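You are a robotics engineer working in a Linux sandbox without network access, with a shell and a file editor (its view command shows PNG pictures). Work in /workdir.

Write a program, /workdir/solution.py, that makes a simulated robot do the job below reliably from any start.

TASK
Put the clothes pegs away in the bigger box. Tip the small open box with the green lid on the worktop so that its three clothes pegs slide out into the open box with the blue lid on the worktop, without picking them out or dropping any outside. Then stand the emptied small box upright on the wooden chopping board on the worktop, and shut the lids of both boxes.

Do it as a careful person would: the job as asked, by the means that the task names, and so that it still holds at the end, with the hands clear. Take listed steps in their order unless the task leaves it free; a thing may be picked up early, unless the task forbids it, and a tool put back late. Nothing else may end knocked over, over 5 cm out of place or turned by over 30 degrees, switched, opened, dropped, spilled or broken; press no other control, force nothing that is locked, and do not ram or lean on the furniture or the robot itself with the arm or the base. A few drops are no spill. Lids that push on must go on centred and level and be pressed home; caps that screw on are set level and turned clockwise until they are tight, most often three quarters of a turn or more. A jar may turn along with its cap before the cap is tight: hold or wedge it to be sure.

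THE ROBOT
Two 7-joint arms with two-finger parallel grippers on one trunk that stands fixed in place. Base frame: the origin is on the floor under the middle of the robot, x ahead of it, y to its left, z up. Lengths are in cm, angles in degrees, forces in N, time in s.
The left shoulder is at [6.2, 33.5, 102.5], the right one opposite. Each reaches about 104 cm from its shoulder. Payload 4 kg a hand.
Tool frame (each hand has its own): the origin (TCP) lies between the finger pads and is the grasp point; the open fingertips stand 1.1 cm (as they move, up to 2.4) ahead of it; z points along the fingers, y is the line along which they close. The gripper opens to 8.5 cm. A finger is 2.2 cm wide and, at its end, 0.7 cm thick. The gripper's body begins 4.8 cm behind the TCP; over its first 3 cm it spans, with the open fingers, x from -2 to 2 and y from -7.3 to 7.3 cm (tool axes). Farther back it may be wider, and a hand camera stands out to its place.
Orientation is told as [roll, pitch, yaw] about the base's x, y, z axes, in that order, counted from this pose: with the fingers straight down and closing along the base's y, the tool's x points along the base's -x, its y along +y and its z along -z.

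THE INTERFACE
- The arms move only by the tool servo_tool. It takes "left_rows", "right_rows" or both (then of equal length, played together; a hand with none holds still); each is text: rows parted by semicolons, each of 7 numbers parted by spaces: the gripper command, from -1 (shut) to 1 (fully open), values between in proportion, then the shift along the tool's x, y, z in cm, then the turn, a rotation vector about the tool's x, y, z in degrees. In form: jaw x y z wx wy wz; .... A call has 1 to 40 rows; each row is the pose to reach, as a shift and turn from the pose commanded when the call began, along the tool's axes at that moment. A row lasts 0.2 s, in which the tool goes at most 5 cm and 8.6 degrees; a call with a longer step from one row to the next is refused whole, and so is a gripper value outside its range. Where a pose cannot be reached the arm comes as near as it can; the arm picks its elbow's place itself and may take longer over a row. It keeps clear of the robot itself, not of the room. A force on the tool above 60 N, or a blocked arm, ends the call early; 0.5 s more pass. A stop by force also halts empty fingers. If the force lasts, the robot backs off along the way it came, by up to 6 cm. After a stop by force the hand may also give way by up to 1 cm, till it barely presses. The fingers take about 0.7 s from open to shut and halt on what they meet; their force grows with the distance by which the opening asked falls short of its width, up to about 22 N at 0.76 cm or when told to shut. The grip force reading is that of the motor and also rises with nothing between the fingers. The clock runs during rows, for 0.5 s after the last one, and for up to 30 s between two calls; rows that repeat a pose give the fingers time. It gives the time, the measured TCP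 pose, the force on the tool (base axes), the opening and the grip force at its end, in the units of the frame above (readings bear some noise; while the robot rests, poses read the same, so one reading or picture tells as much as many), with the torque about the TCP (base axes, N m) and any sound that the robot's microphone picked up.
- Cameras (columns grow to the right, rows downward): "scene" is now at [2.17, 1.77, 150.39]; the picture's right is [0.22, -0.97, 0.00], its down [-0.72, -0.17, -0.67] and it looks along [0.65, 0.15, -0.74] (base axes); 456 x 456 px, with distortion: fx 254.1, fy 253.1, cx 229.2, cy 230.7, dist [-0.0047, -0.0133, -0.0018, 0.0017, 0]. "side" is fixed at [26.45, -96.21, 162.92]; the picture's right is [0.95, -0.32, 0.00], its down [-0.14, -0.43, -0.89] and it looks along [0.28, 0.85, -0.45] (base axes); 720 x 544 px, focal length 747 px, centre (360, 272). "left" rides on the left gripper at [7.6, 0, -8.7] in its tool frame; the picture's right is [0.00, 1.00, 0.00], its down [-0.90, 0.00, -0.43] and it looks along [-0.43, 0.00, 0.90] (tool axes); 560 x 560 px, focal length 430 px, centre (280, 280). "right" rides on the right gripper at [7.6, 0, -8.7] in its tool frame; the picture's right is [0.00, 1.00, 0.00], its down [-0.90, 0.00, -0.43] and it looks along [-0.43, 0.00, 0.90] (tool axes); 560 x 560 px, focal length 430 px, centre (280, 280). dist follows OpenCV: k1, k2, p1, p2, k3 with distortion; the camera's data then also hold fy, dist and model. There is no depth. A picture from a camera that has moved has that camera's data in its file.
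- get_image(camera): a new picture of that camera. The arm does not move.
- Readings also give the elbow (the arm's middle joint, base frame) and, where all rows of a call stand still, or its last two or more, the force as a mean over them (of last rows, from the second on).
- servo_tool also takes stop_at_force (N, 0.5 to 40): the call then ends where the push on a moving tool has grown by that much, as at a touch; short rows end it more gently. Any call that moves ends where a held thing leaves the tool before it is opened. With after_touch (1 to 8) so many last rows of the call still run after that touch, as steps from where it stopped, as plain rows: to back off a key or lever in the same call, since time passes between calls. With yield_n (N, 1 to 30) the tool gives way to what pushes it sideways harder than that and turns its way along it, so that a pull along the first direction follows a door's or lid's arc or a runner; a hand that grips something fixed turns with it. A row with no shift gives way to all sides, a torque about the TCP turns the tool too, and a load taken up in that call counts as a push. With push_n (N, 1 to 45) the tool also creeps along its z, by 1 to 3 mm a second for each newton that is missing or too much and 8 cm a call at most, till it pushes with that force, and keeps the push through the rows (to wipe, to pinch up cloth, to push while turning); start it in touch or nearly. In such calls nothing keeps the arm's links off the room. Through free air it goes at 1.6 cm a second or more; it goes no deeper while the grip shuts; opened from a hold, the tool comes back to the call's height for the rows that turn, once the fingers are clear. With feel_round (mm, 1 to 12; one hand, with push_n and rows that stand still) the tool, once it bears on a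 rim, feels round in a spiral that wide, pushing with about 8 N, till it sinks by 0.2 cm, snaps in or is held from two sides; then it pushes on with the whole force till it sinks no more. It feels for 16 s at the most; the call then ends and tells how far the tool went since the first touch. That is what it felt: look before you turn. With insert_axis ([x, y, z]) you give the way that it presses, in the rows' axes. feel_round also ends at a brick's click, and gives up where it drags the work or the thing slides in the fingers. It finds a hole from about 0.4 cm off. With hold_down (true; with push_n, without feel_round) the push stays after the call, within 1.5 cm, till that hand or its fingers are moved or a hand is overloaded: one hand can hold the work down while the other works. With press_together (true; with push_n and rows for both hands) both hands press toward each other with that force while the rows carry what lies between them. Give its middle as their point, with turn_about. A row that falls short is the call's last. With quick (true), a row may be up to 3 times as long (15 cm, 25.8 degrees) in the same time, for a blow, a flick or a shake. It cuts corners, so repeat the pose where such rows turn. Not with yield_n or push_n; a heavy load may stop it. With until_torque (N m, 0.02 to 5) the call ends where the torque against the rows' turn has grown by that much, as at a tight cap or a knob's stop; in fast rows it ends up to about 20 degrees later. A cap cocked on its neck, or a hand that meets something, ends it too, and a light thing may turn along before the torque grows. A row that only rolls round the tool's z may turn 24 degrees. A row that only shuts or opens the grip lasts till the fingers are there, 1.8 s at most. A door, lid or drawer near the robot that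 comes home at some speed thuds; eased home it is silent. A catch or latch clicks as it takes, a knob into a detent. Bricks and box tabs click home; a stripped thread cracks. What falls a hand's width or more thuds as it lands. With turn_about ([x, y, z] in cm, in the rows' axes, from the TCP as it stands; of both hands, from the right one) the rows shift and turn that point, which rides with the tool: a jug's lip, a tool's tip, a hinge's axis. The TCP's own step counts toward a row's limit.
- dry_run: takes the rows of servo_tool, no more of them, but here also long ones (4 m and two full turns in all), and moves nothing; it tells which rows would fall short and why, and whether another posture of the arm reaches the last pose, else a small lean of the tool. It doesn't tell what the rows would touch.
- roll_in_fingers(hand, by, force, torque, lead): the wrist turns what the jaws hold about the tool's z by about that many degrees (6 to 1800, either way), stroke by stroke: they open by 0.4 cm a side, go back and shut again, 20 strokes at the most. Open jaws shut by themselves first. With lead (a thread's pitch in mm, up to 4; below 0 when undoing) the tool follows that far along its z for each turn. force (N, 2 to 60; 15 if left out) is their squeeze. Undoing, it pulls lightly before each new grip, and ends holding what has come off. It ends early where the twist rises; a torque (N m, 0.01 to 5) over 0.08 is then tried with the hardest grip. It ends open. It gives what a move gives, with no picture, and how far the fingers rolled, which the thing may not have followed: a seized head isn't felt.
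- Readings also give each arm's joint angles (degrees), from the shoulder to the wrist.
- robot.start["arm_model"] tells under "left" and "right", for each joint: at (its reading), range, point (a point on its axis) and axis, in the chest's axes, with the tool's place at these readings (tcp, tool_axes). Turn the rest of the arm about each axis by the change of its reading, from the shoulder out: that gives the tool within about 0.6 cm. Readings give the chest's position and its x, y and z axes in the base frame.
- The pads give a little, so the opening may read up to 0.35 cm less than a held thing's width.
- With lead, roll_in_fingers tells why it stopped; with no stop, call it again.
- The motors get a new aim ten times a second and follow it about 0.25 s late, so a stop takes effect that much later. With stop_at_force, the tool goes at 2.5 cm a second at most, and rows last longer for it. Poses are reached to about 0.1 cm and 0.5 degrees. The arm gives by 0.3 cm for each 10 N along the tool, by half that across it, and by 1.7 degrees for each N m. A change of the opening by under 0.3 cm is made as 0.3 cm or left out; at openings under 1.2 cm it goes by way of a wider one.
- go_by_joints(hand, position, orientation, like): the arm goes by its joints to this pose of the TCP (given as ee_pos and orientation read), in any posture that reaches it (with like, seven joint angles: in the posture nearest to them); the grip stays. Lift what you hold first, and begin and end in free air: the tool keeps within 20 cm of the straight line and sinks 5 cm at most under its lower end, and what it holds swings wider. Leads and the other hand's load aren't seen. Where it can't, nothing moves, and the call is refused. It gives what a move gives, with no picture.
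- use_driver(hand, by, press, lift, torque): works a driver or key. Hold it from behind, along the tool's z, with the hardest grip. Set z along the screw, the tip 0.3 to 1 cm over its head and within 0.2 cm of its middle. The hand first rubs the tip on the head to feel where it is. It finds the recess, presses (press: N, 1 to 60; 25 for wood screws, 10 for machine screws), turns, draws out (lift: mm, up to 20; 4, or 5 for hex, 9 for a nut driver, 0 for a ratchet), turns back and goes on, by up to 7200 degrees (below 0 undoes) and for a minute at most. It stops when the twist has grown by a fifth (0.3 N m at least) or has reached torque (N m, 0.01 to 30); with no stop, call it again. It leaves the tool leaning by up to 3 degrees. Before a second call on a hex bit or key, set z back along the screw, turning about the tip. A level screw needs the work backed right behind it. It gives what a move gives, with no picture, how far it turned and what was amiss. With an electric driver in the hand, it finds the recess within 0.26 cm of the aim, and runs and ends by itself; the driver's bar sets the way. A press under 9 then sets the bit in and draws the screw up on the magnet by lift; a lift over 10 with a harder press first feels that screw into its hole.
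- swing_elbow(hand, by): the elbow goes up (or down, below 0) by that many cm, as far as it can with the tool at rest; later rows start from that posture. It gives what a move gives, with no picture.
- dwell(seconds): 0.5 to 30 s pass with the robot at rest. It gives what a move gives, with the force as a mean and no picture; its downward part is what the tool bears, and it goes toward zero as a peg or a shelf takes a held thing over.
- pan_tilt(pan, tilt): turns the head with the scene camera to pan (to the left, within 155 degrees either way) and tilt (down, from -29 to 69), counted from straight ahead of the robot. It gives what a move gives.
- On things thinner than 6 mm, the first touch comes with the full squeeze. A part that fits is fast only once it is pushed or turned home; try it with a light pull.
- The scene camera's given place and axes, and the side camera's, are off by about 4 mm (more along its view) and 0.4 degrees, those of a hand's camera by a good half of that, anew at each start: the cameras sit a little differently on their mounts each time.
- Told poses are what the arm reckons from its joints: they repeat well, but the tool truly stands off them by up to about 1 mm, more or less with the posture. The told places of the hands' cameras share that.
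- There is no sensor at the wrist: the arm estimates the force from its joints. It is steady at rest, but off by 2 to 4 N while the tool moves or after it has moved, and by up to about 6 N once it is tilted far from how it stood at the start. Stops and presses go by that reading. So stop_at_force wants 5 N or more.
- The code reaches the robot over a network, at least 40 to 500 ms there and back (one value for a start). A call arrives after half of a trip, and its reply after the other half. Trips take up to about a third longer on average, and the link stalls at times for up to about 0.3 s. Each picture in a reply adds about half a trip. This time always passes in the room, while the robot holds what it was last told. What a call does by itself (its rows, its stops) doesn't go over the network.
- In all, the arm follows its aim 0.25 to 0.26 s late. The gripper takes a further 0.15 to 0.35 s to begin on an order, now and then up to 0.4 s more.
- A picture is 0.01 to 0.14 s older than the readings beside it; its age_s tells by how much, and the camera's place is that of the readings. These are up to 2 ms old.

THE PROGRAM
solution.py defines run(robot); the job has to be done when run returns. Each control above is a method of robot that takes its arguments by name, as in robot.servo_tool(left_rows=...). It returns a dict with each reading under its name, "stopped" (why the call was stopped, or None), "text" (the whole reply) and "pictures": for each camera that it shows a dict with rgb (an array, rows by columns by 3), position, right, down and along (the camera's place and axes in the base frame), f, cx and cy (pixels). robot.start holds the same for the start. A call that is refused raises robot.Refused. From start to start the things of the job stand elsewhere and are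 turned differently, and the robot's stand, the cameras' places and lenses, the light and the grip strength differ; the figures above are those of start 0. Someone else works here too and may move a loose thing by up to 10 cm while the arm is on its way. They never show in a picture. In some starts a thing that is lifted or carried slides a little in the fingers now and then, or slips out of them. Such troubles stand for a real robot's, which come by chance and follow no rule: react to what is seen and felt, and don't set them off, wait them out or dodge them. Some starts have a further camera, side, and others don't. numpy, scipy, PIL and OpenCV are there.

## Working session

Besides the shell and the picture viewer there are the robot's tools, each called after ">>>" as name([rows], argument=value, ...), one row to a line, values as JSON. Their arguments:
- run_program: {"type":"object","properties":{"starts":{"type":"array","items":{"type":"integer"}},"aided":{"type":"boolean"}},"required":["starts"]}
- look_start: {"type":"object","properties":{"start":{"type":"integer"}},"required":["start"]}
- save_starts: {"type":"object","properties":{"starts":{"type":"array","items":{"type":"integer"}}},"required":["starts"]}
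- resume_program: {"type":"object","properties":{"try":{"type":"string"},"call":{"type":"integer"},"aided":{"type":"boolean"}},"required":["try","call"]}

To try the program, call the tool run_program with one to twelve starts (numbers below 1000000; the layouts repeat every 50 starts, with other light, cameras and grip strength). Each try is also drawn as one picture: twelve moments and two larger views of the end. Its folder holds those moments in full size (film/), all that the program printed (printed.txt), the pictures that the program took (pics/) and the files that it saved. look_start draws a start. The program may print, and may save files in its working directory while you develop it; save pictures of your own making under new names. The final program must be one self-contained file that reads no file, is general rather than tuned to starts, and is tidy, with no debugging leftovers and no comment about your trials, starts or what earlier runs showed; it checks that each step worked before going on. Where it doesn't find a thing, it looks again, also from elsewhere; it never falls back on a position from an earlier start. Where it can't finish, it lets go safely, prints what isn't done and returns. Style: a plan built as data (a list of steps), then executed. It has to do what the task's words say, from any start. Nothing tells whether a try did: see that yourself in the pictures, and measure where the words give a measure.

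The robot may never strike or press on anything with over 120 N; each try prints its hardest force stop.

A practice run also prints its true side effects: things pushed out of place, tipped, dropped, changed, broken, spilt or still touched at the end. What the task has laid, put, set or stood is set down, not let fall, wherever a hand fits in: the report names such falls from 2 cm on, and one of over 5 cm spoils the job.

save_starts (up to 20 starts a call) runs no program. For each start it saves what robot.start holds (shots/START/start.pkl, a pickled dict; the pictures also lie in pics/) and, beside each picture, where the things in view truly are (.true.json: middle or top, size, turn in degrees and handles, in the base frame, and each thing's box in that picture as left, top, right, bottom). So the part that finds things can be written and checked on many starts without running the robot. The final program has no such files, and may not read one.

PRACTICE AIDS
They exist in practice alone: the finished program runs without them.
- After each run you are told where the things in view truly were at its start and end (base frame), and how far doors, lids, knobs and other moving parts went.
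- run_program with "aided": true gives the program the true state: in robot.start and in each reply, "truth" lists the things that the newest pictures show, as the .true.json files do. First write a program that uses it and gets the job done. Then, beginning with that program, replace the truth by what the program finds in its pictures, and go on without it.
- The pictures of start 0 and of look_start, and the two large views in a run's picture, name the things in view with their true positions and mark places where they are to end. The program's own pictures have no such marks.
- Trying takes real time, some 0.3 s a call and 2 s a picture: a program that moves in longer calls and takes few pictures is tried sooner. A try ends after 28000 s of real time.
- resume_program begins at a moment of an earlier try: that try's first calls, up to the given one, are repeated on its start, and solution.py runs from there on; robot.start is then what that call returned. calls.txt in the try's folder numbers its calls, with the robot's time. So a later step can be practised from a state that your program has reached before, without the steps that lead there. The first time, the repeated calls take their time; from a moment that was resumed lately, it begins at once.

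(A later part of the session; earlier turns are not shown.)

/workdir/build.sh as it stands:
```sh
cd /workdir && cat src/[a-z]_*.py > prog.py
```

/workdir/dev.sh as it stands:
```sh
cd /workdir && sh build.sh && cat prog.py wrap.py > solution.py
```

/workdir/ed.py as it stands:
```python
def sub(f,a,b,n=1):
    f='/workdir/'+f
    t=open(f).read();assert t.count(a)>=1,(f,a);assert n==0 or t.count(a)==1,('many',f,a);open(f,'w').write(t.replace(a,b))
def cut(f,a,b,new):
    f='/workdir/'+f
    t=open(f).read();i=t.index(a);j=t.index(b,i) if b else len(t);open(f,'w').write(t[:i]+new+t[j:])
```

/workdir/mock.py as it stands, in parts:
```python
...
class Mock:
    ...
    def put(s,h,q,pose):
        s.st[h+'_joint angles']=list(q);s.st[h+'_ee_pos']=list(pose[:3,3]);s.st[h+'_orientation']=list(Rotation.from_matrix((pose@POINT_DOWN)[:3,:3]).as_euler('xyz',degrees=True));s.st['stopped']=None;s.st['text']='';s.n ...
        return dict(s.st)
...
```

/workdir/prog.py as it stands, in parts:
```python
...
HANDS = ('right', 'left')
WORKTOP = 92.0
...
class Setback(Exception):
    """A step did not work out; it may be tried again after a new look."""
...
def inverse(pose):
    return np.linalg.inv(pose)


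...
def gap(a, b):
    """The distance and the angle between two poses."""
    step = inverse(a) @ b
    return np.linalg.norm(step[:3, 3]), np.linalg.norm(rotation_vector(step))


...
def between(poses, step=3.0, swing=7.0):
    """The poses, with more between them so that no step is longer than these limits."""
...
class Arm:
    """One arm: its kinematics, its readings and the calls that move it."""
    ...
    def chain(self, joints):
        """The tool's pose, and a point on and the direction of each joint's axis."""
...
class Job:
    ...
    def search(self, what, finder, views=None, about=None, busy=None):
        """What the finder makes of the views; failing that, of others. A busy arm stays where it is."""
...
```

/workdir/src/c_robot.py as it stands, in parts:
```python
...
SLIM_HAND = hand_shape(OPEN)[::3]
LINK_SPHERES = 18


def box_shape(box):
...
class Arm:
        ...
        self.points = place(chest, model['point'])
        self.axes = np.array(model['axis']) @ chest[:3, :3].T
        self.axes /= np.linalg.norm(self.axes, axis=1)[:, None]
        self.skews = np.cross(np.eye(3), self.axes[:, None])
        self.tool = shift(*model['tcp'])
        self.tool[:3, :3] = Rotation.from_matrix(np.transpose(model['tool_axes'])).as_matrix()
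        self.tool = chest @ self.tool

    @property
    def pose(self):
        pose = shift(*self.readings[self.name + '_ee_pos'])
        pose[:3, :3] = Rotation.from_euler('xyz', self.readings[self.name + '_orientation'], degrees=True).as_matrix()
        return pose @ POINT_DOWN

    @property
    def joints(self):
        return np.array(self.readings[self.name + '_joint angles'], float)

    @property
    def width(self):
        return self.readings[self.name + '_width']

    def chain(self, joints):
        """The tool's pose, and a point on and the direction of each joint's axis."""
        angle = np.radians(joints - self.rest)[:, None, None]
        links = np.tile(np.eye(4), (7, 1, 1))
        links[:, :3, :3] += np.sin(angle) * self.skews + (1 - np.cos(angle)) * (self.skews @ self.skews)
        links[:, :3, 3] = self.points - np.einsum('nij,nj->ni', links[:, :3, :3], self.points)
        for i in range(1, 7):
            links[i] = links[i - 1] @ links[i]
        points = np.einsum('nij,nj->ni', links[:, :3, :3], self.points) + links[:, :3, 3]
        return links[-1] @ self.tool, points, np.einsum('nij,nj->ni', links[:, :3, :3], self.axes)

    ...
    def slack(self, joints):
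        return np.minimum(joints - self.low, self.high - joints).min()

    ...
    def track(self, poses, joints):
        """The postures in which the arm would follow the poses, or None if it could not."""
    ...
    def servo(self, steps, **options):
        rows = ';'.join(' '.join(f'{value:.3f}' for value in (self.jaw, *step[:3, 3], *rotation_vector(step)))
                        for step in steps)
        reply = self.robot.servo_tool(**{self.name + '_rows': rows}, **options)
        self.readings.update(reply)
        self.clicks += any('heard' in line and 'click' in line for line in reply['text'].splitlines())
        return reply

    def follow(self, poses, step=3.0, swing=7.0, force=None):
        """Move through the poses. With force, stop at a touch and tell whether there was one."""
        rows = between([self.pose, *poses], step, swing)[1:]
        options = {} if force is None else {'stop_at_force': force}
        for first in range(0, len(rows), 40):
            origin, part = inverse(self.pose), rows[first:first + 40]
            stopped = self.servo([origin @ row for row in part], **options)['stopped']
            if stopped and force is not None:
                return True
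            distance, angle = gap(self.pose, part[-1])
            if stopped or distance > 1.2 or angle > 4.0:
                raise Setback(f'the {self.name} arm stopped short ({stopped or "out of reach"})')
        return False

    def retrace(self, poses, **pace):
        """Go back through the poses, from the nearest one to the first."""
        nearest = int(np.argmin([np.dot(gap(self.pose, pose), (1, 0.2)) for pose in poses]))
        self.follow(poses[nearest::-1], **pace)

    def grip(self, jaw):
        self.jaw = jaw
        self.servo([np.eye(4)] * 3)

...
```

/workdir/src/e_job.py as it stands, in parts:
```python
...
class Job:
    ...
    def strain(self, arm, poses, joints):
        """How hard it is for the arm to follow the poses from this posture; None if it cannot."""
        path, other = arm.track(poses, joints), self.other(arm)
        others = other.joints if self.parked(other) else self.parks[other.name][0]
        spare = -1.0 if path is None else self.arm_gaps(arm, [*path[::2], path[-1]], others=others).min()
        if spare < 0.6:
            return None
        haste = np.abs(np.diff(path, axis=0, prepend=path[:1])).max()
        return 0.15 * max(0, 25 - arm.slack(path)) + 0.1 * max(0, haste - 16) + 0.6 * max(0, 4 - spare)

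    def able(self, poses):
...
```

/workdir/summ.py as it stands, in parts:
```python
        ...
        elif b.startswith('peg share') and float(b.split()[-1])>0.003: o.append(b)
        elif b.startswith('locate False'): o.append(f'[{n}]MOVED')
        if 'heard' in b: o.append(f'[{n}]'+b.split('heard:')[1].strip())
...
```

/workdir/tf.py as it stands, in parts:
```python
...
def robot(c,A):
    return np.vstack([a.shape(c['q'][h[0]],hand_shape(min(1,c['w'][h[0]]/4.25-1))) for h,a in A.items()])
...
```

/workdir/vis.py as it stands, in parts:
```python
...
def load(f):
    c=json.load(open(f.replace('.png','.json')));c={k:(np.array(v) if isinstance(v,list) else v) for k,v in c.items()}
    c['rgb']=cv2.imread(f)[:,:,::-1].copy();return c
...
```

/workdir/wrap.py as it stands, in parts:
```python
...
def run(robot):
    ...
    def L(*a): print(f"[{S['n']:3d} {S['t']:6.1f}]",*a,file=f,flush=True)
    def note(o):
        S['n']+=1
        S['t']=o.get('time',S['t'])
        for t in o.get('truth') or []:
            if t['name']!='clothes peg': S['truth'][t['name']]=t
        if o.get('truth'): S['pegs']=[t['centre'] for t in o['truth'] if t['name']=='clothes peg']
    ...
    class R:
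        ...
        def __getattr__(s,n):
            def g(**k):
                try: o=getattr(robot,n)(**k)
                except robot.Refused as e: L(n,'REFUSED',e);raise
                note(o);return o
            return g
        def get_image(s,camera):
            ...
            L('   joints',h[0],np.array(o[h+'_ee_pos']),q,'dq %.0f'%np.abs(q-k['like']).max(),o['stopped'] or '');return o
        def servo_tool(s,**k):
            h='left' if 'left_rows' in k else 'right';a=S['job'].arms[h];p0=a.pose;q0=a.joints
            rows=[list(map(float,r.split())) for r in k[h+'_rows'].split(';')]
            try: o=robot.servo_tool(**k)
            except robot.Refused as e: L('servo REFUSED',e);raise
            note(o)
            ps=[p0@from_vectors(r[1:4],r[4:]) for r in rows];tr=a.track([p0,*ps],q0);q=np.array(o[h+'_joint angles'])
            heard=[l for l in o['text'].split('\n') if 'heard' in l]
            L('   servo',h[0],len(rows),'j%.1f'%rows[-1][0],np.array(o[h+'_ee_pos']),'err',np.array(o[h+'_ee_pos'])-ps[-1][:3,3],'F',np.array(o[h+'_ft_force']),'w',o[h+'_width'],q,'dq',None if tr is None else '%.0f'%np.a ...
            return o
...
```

```bash
cd /workdir; cat > st6.py <<'E'
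import glob,re,pickle,numpy as np
from prog import *
np.set_printoptions(precision=0,suppress=True,linewidth=200)
for d in sorted(glob.glob('runs/01[3-9]*')):
    s=int(d.split('start')[-1])%50
    st=pickle.load(open(f'shots/{s}/start.pkl','rb'));A={h[0]:Arm(None,dict(st),h) for h in HANDS}
    o=[];el=[];prev={}
    for l in open(d+'/log.txt',errors='replace'):
        m=re.search(r'\[ *(\d+).*servo (\w) (\d+) .* w \S+ \[(.*?)\] dq (\S+)',l)
        if m:
            q=np.array(m.group(4).split(),float);a=A[m.group(2)];e=a.chain(q)[1][3];el.append(e[2])
            if abs(q[5])<35 or m.group(5)=='None' or float(m.group(5))>5: o.append(f"[{m.group(1)}]q5 {q[4]:.0f} q6 {q[5]:.0f} z{e[2]:.0f} dq{m.group(5)}")
    print(d[5:],'elbow %.0f..%.0f'%(min(el),max(el)) if el else '',' | '.join(o[:7]))
E
python3 st6.py
```

```text
013_start1 elbow 110..144 [59]q5 -64 q6 -37 z139 dq8 | [105]q5 -52 q6 19 z127 dq0 | [110]q5 -50 q6 19 z125 dq1 | [111]q5 -49 q6 19 z123 dq1 | [112]q5 -49 q6 19 z123 dq0
013_start2 elbow 107..144 [35]q5 15 q6 2 z119 dq1 | [36]q5 66 q6 -15 z107 dq0 | [40]q5 -25 q6 9 z123 dq1 | [46]q5 -23 q6 6 z121 dq1 | [47]q5 -22 q6 7 z120 dq1 | [48]q5 -22 q6 7 z120 dq0 | [49]q5 -23 q6 26 z128 dq2
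013_start3 elbow 126..138 
013_start4 elbow 117..145 [30]q5 -17 q6 12 z133 dq1 | [37]q5 -19 q6 12 z133 dq1
013_start5 elbow 132..145 [51]q5 72 q6 13 z132 dq1 | [78]q5 86 q6 -66 z139 dq79
013_start9 elbow 121..145 [34]q5 -75 q6 -38 z140 dq7
014_start1 elbow 119..145 
014_start3 elbow 122..139 [32]q5 -4 q6 -3 z137 dq8 | [37]q5 -32 q6 34 z134 dq0 | [38]q5 -60 q6 18 z122 dq1 | [39]q5 -6 q6 -4 z137 dq1
014_start5 elbow 119..143 [94]q5 -20 q6 -4 z121 dq6 | [100]q5 -20 q6 -4 z120 dq0 | [101]q5 -19 q6 -5 z119 dq0 | [102]q5 -19 q6 -5 z119 dq0 | [103]q5 -21 q6 3 z127 dq2 | [111]q5 64 q6 -31 z143 dq0 | [116]q5 58 q6 -32 z142 dq1
014_start6 elbow 119..136 
014_start7 elbow 113..143 [32]q5 -44 q6 -22 z136 dq1 | [39]q5 -41 q6 -23 z135 dq1 | [64]q5 -9 q6 -17 z135 dq0 | [69]q5 -5 q6 -16 z133 dq0 | [70]q5 -5 q6 -12 z130 dq0 | [71]q5 -5 q6 -12 z130 dq0 | [72]q5 8 q6 2 z113 dq2
014_start8 elbow 122..144 
015_start10 elbow 100..144 [58]q5 -68 q6 -24 z142 dq0 | [65]q5 -68 q6 -20 z142 dq1 | [97]q5 -42 q6 -12 z123 dq1 | [98]q5 -42 q6 -10 z122 dq1 | [99]q5 -42 q6 -10 z122 dq0
015_start11 elbow 126..145 [54]q5 -14 q6 -15 z143 dq3 | [61]q5 -11 q6 -17 z143 dq1 | [130]q5 -7 q6 34 z141 dq1 | [131]q5 -6 q6 26 z140 dq0 | [132]q5 -7 q6 22 z139 dq2 | [133]q5 -3 q6 32 z141 dq1
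015_start12 elbow 121..142 [46]q5 -59 q6 -80 z136 dqNone | [49]q5 -76 q6 -72 z142 dqNone
015_start13 elbow 114..142 [31]q5 -45 q6 -28 z134 dq1 | [38]q5 -46 q6 -28 z134 dq1 | [66]q5 -34 q6 -25 z137 dq0 | [71]q5 -29 q6 -21 z134 dq0 | [72]q5 -30 q6 -18 z132 dq0 | [73]q5 -30 q6 -18 z132 dq0 | [74]q5 -14 q6 -2 z114 dq0
015_start14 elbow 114..145 [43]q5 -92 q6 -20 z120 dq4 | [48]q5 -88 q6 -18 z119 dq2 | [49]q5 -87 q6 -19 z119 dq1 | [50]q5 -88 q6 -19 z119 dq2 | [51]q5 -88 q6 -19 z128 dq1 | [65]q5 -27 q6 -20 z114 dq1 | [66]q5 -27 q6 -20 z114 dq0
015_start15 elbow 125..144 [31]q5 81 q6 20 z133 dq1 | [36]q5 72 q6 8 z134 dq1 | [41]q5 117 q6 32 z132 dq1 | [43]q5 73 q6 2 z135 dq2 | [49]q5 62 q6 70 z136 dq15 | [71]q5 -21 q6 -31 z140 dq0 | [76]q5 -21 q6 -29 z137 dq1
015_start16 elbow 120..143 
015_start17  
016_start10 elbow 102..144 [57]q5 -62 q6 -26 z142 dq2 | [64]q5 -62 q6 -24 z142 dq3 | [96]q5 -81 q6 33 z134 dq0 | [97]q5 -80 q6 31 z132 dq1 | [98]q5 -80 q6 31 z132 dq0 | [99]q5 -60 q6 -28 z130 dq3 | [100]q5 -60 q6 -28 z130 dq0
016_start12 elbow 125..145 [31]q5 -14 q6 46 z125 dqNone | [53]q5 -62 q6 -26 z128 dq0 | [54]q5 -60 q6 -27 z127 dq0 | [55]q5 -59 q6 -27 z127 dq1 | [56]q5 -68 q6 -27 z134 dq1 | [75]q5 52 q6 115 z132 dqNone | [77]q5 45 q6 117 z133 dqNone
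016_start15 elbow 120..144 [33]q5 -101 q6 -20 z132 dq2 | [38]q5 -96 q6 -15 z135 dq3 | [45]q5 -98 q6 -15 z135 dq1 | [73]q5 -31 q6 -35 z141 dq0 | [78]q5 -31 q6 -33 z138 dq0 | [79]q5 -30 q6 -32 z136 dq0 | [80]q5 -30 q6 -32 z136 dq0
016_start17 elbow 117..145 [68]q5 -39 q6 -18 z142 dq2 | [101]q5 -82 q6 24 z140 dq3 | [103]q5 -40 q6 -22 z141 dq1 | [109]q5 7 q6 21 z121 dq1 | [110]q5 10 q6 16 z118 dq0 | [115]q5 11 q6 15 z118 dq0 | [116]q5 12 q6 14 z117 dq0
016_start18 elbow 98..139 [30]q5 -41 q6 -15 z139 dq1 | [35]q5 -72 q6 12 z130 dq2 | [36]q5 -58 q6 -22 z98 dq11 | [37]q5 -58 q6 -22 z98 dq65
016_start19 elbow 121..144 [62]q5 -97 q6 -78 z136 dq6 | [91]q5 -58 q6 -11 z123 dq0 | [96]q5 -60 q6 -11 z121 dq1 | [97]q5 -65 q6 -6 z121 dq2 | [98]q5 -67 q6 -4 z122 dq2
016_start20 elbow 119..145 [44]q5 -80 q6 -31 z121 dq0 | [49]q5 -78 q6 -30 z120 dq0 | [50]q5 -77 q6 -30 z119 dq1 | [51]q5 -78 q6 -30 z119 dq0 | [52]q5 -79 q6 -33 z127 dq1 | [69]q5 -42 q6 32 z145 dq1 | [70]q5 -42 q6 32 z145 dq0
016_start53 elbow 101..145 [31]q5 -8 q6 -2 z138 dq2 | [36]q5 -34 q6 15 z121 dq2 | [37]q5 -54 q6 6 z101 dq1 | [38]q5 -9 q6 -2 z138 dq1 | [111]q5 20 q6 30 z144 dq0 | [112]q5 -6 q6 30 z142 dq1 | [113]q5 -10 q6 22 z141 dq0
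```

```bash
cd /workdir; python3 - <<'E'
from ed import *
cut('src/c_robot.py',"    def follow(self, poses","    def retrace(",'''    def follow(self, poses, step=3.0, swing=7.0, force=None):
        """Move through the poses. With force, stop at a touch and tell whether there was one.

        With its wrist nearly straight the arm may drop its elbow, so it then goes bit by bit and lifts it again.
        """
        rows = between([self.pose, *poses], step, swing)[1:]
        path = self.track([self.pose, *poses], self.joints)
        count = 40 if force is not None or path is not None and np.abs(path[:, 5]).min() > 25 else 6
        options = {} if force is None else {'stop_at_force': force}
        for first in range(0, len(rows), count):
            origin, part, elbow = inverse(self.pose), rows[first:first + count], self.elbow_height
            stopped = self.servo([origin @ row for row in part], **options)['stopped']
            if stopped and force is not None:
                return True
            distance, angle = gap(self.pose, part[-1])
            if self.elbow_height < min(LOW_ELBOW, elbow - 3):
                self.readings.update(self.robot.swing_elbow(hand=self.name, by=LOW_ELBOW + 8 - self.elbow_height))
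            if stopped or distance > 1.2 or angle > 4.0:
                raise Setback(f'the {self.name} arm stopped short ({stopped or "out of reach"})')
        return False

''')
sub('src/c_robot.py','''    def chain(self, joints):''','''    @property
    def elbow_height(self):
        return self.readings[self.name + '_elbow'][2]

    def chain(self, joints):''')
sub('src/c_robot.py','LINK_SPHERES = 18\n','LINK_SPHERES = 18\nLOW_ELBOW = WORKTOP + 22\n')
sub('wrap.py','''                note(o);return o
            return g''','''                note(o)
                if n=='swing_elbow': L('   ELBOW',k,np.array(o[k['hand']+'_elbow']),np.array(o[k['hand']+'_joint angles']),o['stopped'] or '',o['text'][:100].replace('\\n',' '))
                return o
            return g''')
sub('mock.py',"s.st['stopped']=None;","s.st['stopped']=None;s.st[h+'_elbow']=list(s.k[h].chain(np.array(q))[1][3]);")
sub('mock.py',"    def servo_tool(","    def swing_elbow(s,hand,by): print('   mock: elbow',s.st[hand+'_elbow'][2]);return dict(s.st)\n    def servo_tool(")
sub('summ.py',"        elif b.startswith('locate False')","        elif b.startswith('ELBOW'): o.append(f'[{n}]ELBOW')\n        elif b.startswith('locate False')")
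E
sh dev.sh
```

```text
(no output)
```

>>> run_program(starts=[18], aided=true)

```text
start 18: the program ran to its end; ended at 213 s after 139 calls; force stops 0; side effects: none; picture: runs/017_start18/film.png
truly, at the start (base frame, cm): snack box middle [47.0, 5.0, 94.2], turned 0.0 degrees; lunch box middle [69.5, -4.7, 95.0], turned 41.0 degrees; clothes peg middle [47.0, 7.0, 92.9], turned 0.0 degrees; clothes peg middle [47.0, 5.0, 92.9], turned 0.0 degrees; clothes peg middle [47.0, 3.0, 92.9], turned 0.0 degrees; bamboo chopping board middle [51.9, 44.3, 92.6], turned 65.0 degrees; snack box lid middle [47.0, 10.9, 100.4], turned to 115.0 degrees (shut 0.0, open 115.0); lunch box lid middle [63.8, 1.9, 103.7], turned to 115.0 degrees (shut 0.0, open 115.0); clothes peg jaw middle [47.0, 3.0, 93.8], turned to -0.0 degrees (shut 0.0, open 13.0); clothes peg jaw middle [47.0, 5.0, 93.8], turned to -0.0 degrees (shut 0.0, open 13.0); clothes peg jaw middle [47.0, 7.0, 93.8], turned to -0.0 degrees (shut 0.0, open 13.0); sticky note middle [58.9, 1.5, 150.5], turned -90.0 degrees
truly, at the end (base frame, cm): snack box middle [51.6, 43.3, 95.5], turned 29.0 degrees; lunch box middle [69.6, -4.8, 95.0], turned 41.0 degrees; clothes peg middle [69.4, -2.6, 93.5], turned 108.0 degrees; clothes peg middle [72.0, -3.2, 92.9], turned 92.0 degrees; bamboo chopping board middle [51.9, 44.3, 92.6], turned 65.0 degrees; snack box lid middle [51.6, 43.2, 98.1], turned to -0.0 degrees (shut 0.0, open 115.0); lunch box lid middle [69.7, -4.9, 98.3], turned to -0.0 degrees (shut 0.0, open 115.0); sticky note middle [58.9, 1.5, 150.5], turned -90.0 degrees
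truly, parts that move: snack box lid turns from 0 (shut) to 115 (open) degrees: 115 at the start, -0 to 115 on the way, -0 at the end; lunch box lid turns from 0 (shut) to 115 (open) degrees: 115 at the start, -0 to 115 on the way, -0 at the end; clothes peg jaw turns from 0 (shut) to 13 (open) degrees: -0 at the start, -0 to -0 on the way, -0 at the end; clothes peg jaw turns from 0 (shut) to 13 (open) degrees: -0 at the start, -0 to -0 on the way, -0 at the end; clothes peg jaw turns from 0 (shut) to 13 (open) degrees: -0 at the start, -0 to -0 on the way, -0 at the end; bowl cupboard drawer slides from 0 (shut) to 410 (open) mm: 0 at the start, 0 to 0 on the way, 0 at the end; food box cupboard drawer slides from 0 (shut) to 410 (open) mm: 0 at the start, 0 to 0 on the way, 0 at the end; clothes peg jaw turns from 0 (shut) to 13 (open) degrees: -0 at the start, -0 to -0 on the way, -0 at the end
The pegs are in the lunch box, the small box stands on the board and both lids are shut.
time 210.5 calls 139
```

```bash
cd /workdir; python3 summ.py 017; grep -av "pic " runs/017_start18/log.txt | sed -E 's/ +/ /g' | cut -c1-230 | sed -n '26,62p'
```

```text
017_start18 grip/box:r c4.7 y0 p23 | lunch box c6.2 (1, 40, 22, 3.0) | [42]thud | board c0.3 | reach/green lid:l c1.2 y-7 p52 | [85]ELBOW | reach/green lid:l c0.0 y15 p62 | [103]click | reach/blue lid:l c0.7 y-15 p50 | [126]click maxerr [0.5 0.6 0.6 2. ]
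[ 29 46.8] grip [-0.3 -0. -0.3] [-0.1 0.6 -0. ] [-0.2 0. 0.1] pegs [[47.2, 6.9, 93.0], [47.2, 4.9, 93.0], [47.2, 2.9, 93.0]]
[ 30 50.2] servo r 6 j-1.0 [ 43.8 4.9 108.2] err [ 0.1 -0.1 0. ] F [ 0.5 1.1 -3.7] w 8.0 [ 42.2 30.3 -48.1 109. -88.6 -86.5 51.2] dq 0 
[ 31 52.0] servo r 6 j-1.0 [ 46.6 8.4 115.2] err [-0.1 0. 0. ] F [ 1. 0.8 -1.9] w 8.0 [ 29.7 21.9 -53.2 105.2 -86.4 -68.5 69. ] dq 1 
[ 32 53.8] servo r 6 j-1.0 [ 53. 11.8 115.2] err [ 0.1 -0. -0.1] F [ 2. 0.8 -2.3] w 8.0 [ 7. 22.4 -56. 105.8 -70.1 -30.9 76. ] dq 1 
[ 33 55.6] servo r 6 j-1.0 [ 58.6 -1.2 115.3] err [-0.1 0. 0. ] F [ 1.8 -0.2 -0.6] w 8.0 [-27.8 21.6 -67.7 110.9 -45.1 -10.2 63.9] dq 2 
[ 34 56.8] servo r 3 j-1.0 [ 59.8 -3.5 112.6] err [ 0.1 -0. -0. ] F [ 0.7 0.8 -1.4] w 8.0 [-33. 30. -74.1 113.5 -42.1 -15.4 68.3] dq 4 
[ 34 56.8] carry reach over the lunch box c6.2 (1, 40, 22, 3.0) 0.5s
[ 37 56.8] locate True lunch [69.4 -4.3 92. ] 41.3 lid 115.2 ERR [-0.1 0.4] 0.3 lid 0.2 tilt 0 0.2s
[ 38 56.8] grip [-0.3 -0. -0.3] [-0.2 0.3 0. ] [-0.2 0. 0.1] pegs [[61.4, -0.1, 111.3], [62.7, -1.7, 111.3], [64.0, -3.2, 111.3]]
[ 39 59.6] servo r 6 j-1.0 [ 59.4 -3. 112.6] err [-0. 0.1 0. ] F [ 2.7 -0.6 -1.9] w 8.0 [-27.1 22.5 -56.6 105.6 -54.2 10.5 56.2] dq 2 
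[ 40 61.4] servo r 6 j-1.0 [ 59.9 -2.7 112.2] err [-0. -0. -0.1] F [ 2. -2. -0.1] w 8.0 [-16.2 22.1 -38.2 96.7 -49.3 30. 25.3] dq 1 
[ 41 63.2] servo r 6 j-1.0 [ 61.3 -3. 110.2] err [ 0. -0. 0.1] F [ 1.9 -0.8 -0.2] w 8.0 [-21.5 30.2 -41.5 98. -64.7 32.7 19.9] dq 0 
[ 42 70.0] servo r 31 j-1.0 [ 64.3 -5.8 105.7] err [-0. -0.1 -0. ] F [ 2.4 1.1 -0.6] w 8.0 [ -29.9 48.5 -49.2 110.6 -114.5 37.5 35.5] dq 0 heard: thud
[ 43 71.8] servo r 6 j-1.0 [ 63. -4.2 108.9] err [ 0.1 0. -0. ] F [ 2.1 -0.6 -0.5] w 8.0 [-28.6 39.8 -48.8 103.7 -89. 31.6 25.4] dq 1 
[ 44 73.6] servo r 6 j-1.0 [ 61.2 -2.9 110.2] err [-0. 0. 0.] F [ 4.4 -1.5 -0.6] w 8.0 [-21.3 30.1 -41.3 97.8 -64. 32.8 18.8] dq 1 
[ 45 75.4] servo r 6 j-1.0 [ 59.5 -2.9 112.5] err [-0. -0. -0.] F [ 1.8 -0.4 0.7] w 8.0 [-19.4 21.1 -43.1 100. -51.4 24.3 37.7] dq 1 
[ 46 77.2] servo r 6 j-1.0 [ 59.8 -3.4 112.6] err [ 0.1 -0. 0.1] F [ 1.4 -0.3 -2.6] w 8.0 [-34.2 32.7 -77.2 114.1 -42.7 -18. 70.9] dq 2 
[ 47 77.2] grip [-0.3 -0. -0.2] [-0.4 0.8 0. ] [-0.3 -0.1 0.2] pegs [[69.2, -2.5, 93.5], [74.8, -3.6, 92.9], [71.9, -3.1, 92.9]]
[ 47 77.2] peg share 0.000
[ 47 77.2] STEP stand the small box on the board
[ 50 77.2] board [51. 43.6] 66 ([51.9, 44.3], 65.0) edge 33.5
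[ 51 77.2] grip [-0.4 -0. -0.3] [-0.5 0.8 0. ] [-0.2 0.1 0.1] pegs [[69.2, -2.5, 93.5], [74.8, -3.6, 92.9], [71.9, -3.1, 92.9]]
[ 52 81.6] servo r 6 j-1.0 [ 52.6 -1.2 114. ] err [-0. -0.1 -0. ] F [ 3. 0.3 -1.9] w 8.0 [-37.9 23.7 -85.6 121.2 -46.5 -21.4 64.1] dq 1 
[ 53 83.4] servo r 6 j-1.0 [ 51.7 12.8 111. ] err [-0. 0.1 -0. ] F [ 1.8 -1.7 -0.3] w 8.0 [ 7.3 31.8 -64.6 110.8 -58.6 -46.2 68.1] dq 1 
[ 54 85.1] servo r 6 j-1.0 [ 50.8 26.5 108. ] err [ 0. -0.1 0. ] F [ 2.1 1.2 -0.7] w 8.0 [ 32.8 45.9 -56.4 90.8 -61.9 -59.9 74.2] dq 0 
[ 55 86.9] servo r 6 j-1.0 [ 49.1 37.7 102.4] err [-0.2 0. 0.1] F [ 0.4 1.7 -3. ] w 8.0 [ 49.4 59.5 -50.4 70. -60.3 -63.9 77.5] dq 1 
[ 56 88.5] servo r 4 j-1.0 [48.2 42.1 98.3] err [0.1 0.1 0. ] F [ 1.8 0.8 -2.9] w 8.0 [ 55.5 66.6 -49. 59.4 -59.9 -63.9 79.6] dq 1 
[ 56 88.5] carry to board c0.3 1.2s
[ 60 88.5] grip [-0.3 -0. -0.3] [-0.3 0.7 -0. ] [-0.3 0. 0.1] pegs [[69.2, -2.5, 93.5], [74.8, -3.6, 92.9], [71.9, -3.1, 92.9]]
[ 61 90.7] servo r 2 j-1.0 [48.2 42. 96.1] err [-0. 0. -0.] F [ 1. 1. -0.1] w 8.0 [ 55.8 68. -47.8 60.1 -58.6 -63.8 77.4] dq 1 
[ 62 92.6] servo r 7 j-1.0 [48.2 42. 95.5] err [ 0. -0. 0.4] F [0.9 0.2 3.6] w 8.0 [ 55.8 68.4 -47.7 59.8 -59. -63.6 77.6] dq 1 {'stop_at_force': 8} 
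[ 63 94.2] servo r 3 j1.0 [48.3 42. 95.1] err [ 0. 0. -0.3] F [ 0.9 0.4 -0.9] w 8.52 [ 55.6 68.7 -47.6 60.2 -58.5 -63.4 76.6] dq 1 
[ 64 96.6] servo r 9 j1.0 [ 43.5 39.2 103.1] err [-0. 0. 0.] F [ 1.7 -0.7 -4.2] w 8.52 [ 55.7 58.9 -50.6 68. -64.5 -69.4 78.3] dq 1 
[ 68 96.6] locate True small [50.9 43.4 93.3] 29.6 lid 114.9 ERR [-0.5 -0.2] 0.6 lid -0.0 tilt 0 0.5s
[ 68 96.6] STEP shut the small box
[ 69 101.2] joints r [ 66.4 20.4 114.9] [ 27. 36.7 -30.1 81.7 -60.2 -23. 70.7] dq 3 
[ 70 104.2] joints r [ 68.8 -13.1 116.9] [ -5.8 16.3 -17. 95.2 -57. 20.4 67.9] dq 1 
```

```bash
cd /workdir; grep -av "pic " runs/017_start18/log.txt | sed -E 's/ +/ /g' | cut -c1-250 | grep -aE '^\[ (7[5-9]|8[0-9]|9[0-2]) '
```

```text
[ 75 116.1] joints l [ 38.5 48.2 111.1] [-122.1 -19.6 -47.5 115.8 -53.9 78.1 51.5] dq 7 
[ 76 118.0] servo l 3 j-0.3 [ 38.5 48.2 111.1] err [ 0. -0. 0.] F [-1.9 1.5 0.4] w 2.96 [-122. -19.6 -47.5 115.8 -53.9 78.1 51.5] dq 0 
[ 76 118.0] way reach the green lid left c1.2 yaw -7 pitch 52 0.1s
[ 80 118.0] locate True small [50.9 43.2 93.3] 29.3 lid 116.9 ERR [-0.5 -0.4] 0.3 lid 2.0 tilt 0 0.4s
[ 81 120.5] servo l 3 j-0.3 [ 41.4 47.8 107. ] err [-0.1 -0.1 -0. ] F [-1.2 2.3 1.5] w 2.96 [-124.9 -13.5 -61.1 120.1 -56. 65.2 50.8] dq 0 
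[ 82 122.7] servo l 7 j-0.3 [ 44. 47.6 103.9] err [0. 0. 0.] F [-0.6 0.8 0.9] w 2.96 [-139.1 -6.9 -85.9 121.9 -55.7 51.9 49.1] dq 4 {'stop_at_force': 10} 
[ 83 124.5] servo l 3 j-1.0 [ 44. 47.5 103.9] err [ 0. -0. -0.] F [-0.7 1.1 0.9] w 0.56 [-139. -7. -85.9 121.9 -55.6 51.9 49. ] dq 0 
[ 84 129.8] servo l 23 j-1.0 [ 48.2 40.1 101.9] err [ 0.1 0.1 -0. ] F [-0.9 2.2 1.2] w 0.56 [-113. -78.5 -73.1 101.5 -29.7 62.1 18.4] dq 1 
[ 85 131.6] ELBOW {'hand': 'left', 'by': 11.689999999999998} [ 18.6 -2.3 121.7] [-111.5 -61.9 -92.1 101.4 -4. 55. -6.5] time: 131.6 left_ee_pos: [48.21, 40.1, 101.91] left_orientation: [-58.9, 16.7, -175.9] left_ft_force
[ 86 133.2] servo l 3 j-0.6 [ 48.2 40.1 101.9] err [0. 0. 0.] F [-0.6 2. 1.1] w 1.88 [-111.4 -61.9 -92.1 101.4 -4. 55. -6.5] dq 0 
[ 87 134.8] servo l 5 j-0.6 [ 47.6 34.8 104.9] err [-0. -0.1 0. ] F [0.1 2.1 0.2] w 1.88 [-106.7 -60.8 -90.5 95.2 -2.3 65.4 -8.2] dq 1 
[ 91 134.8] locate True small [51.2 42.8 93.3] 29.0 lid 36.6 ERR [-0.3 -0.6] -0.0 lid 1.9 tilt 0 2.0s
[ 92 140.6] joints l [ 42.8 45.9 118.4] [-110.8 -37.9 -72.2 89.1 -4.7 72.8 -4.2] dq 1 
```

```bash
cd /workdir; python3 - <<'E'
from ed import *
sub('src/c_robot.py',"""        count = 40 if force is not None or path is not None and np.abs(path[:, 5]).min() > 25 else 6
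""","""        wary = force is None and (path is None or np.abs(path[:, 5]).min() < 25)
        count = 6 if wary else 40
""")
sub('src/c_robot.py',"if self.elbow_height < min(LOW_ELBOW, elbow - 3):","if wary and self.elbow_height < min(LOW_ELBOW, elbow - 3):")
sub('src/e_job.py',"""        return 0.15 * max(0, 25 - arm.slack(path)) + 0.1 * max(0, haste - 16) + 0.6 * max(0, 4 - spare)
""","""        from_lock = np.hypot(path[:, 5], 0.5 * (np.abs(path[:, 4]) - 90)).min()
        return (0.15 * max(0, 25 - arm.slack(path)) + 0.1 * max(0, haste - 16) + 0.6 * max(0, 4 - spare)
                + 0.15 * max(0, 24 - from_lock))
""")
E
sh dev.sh
```

```text
(no output)
```

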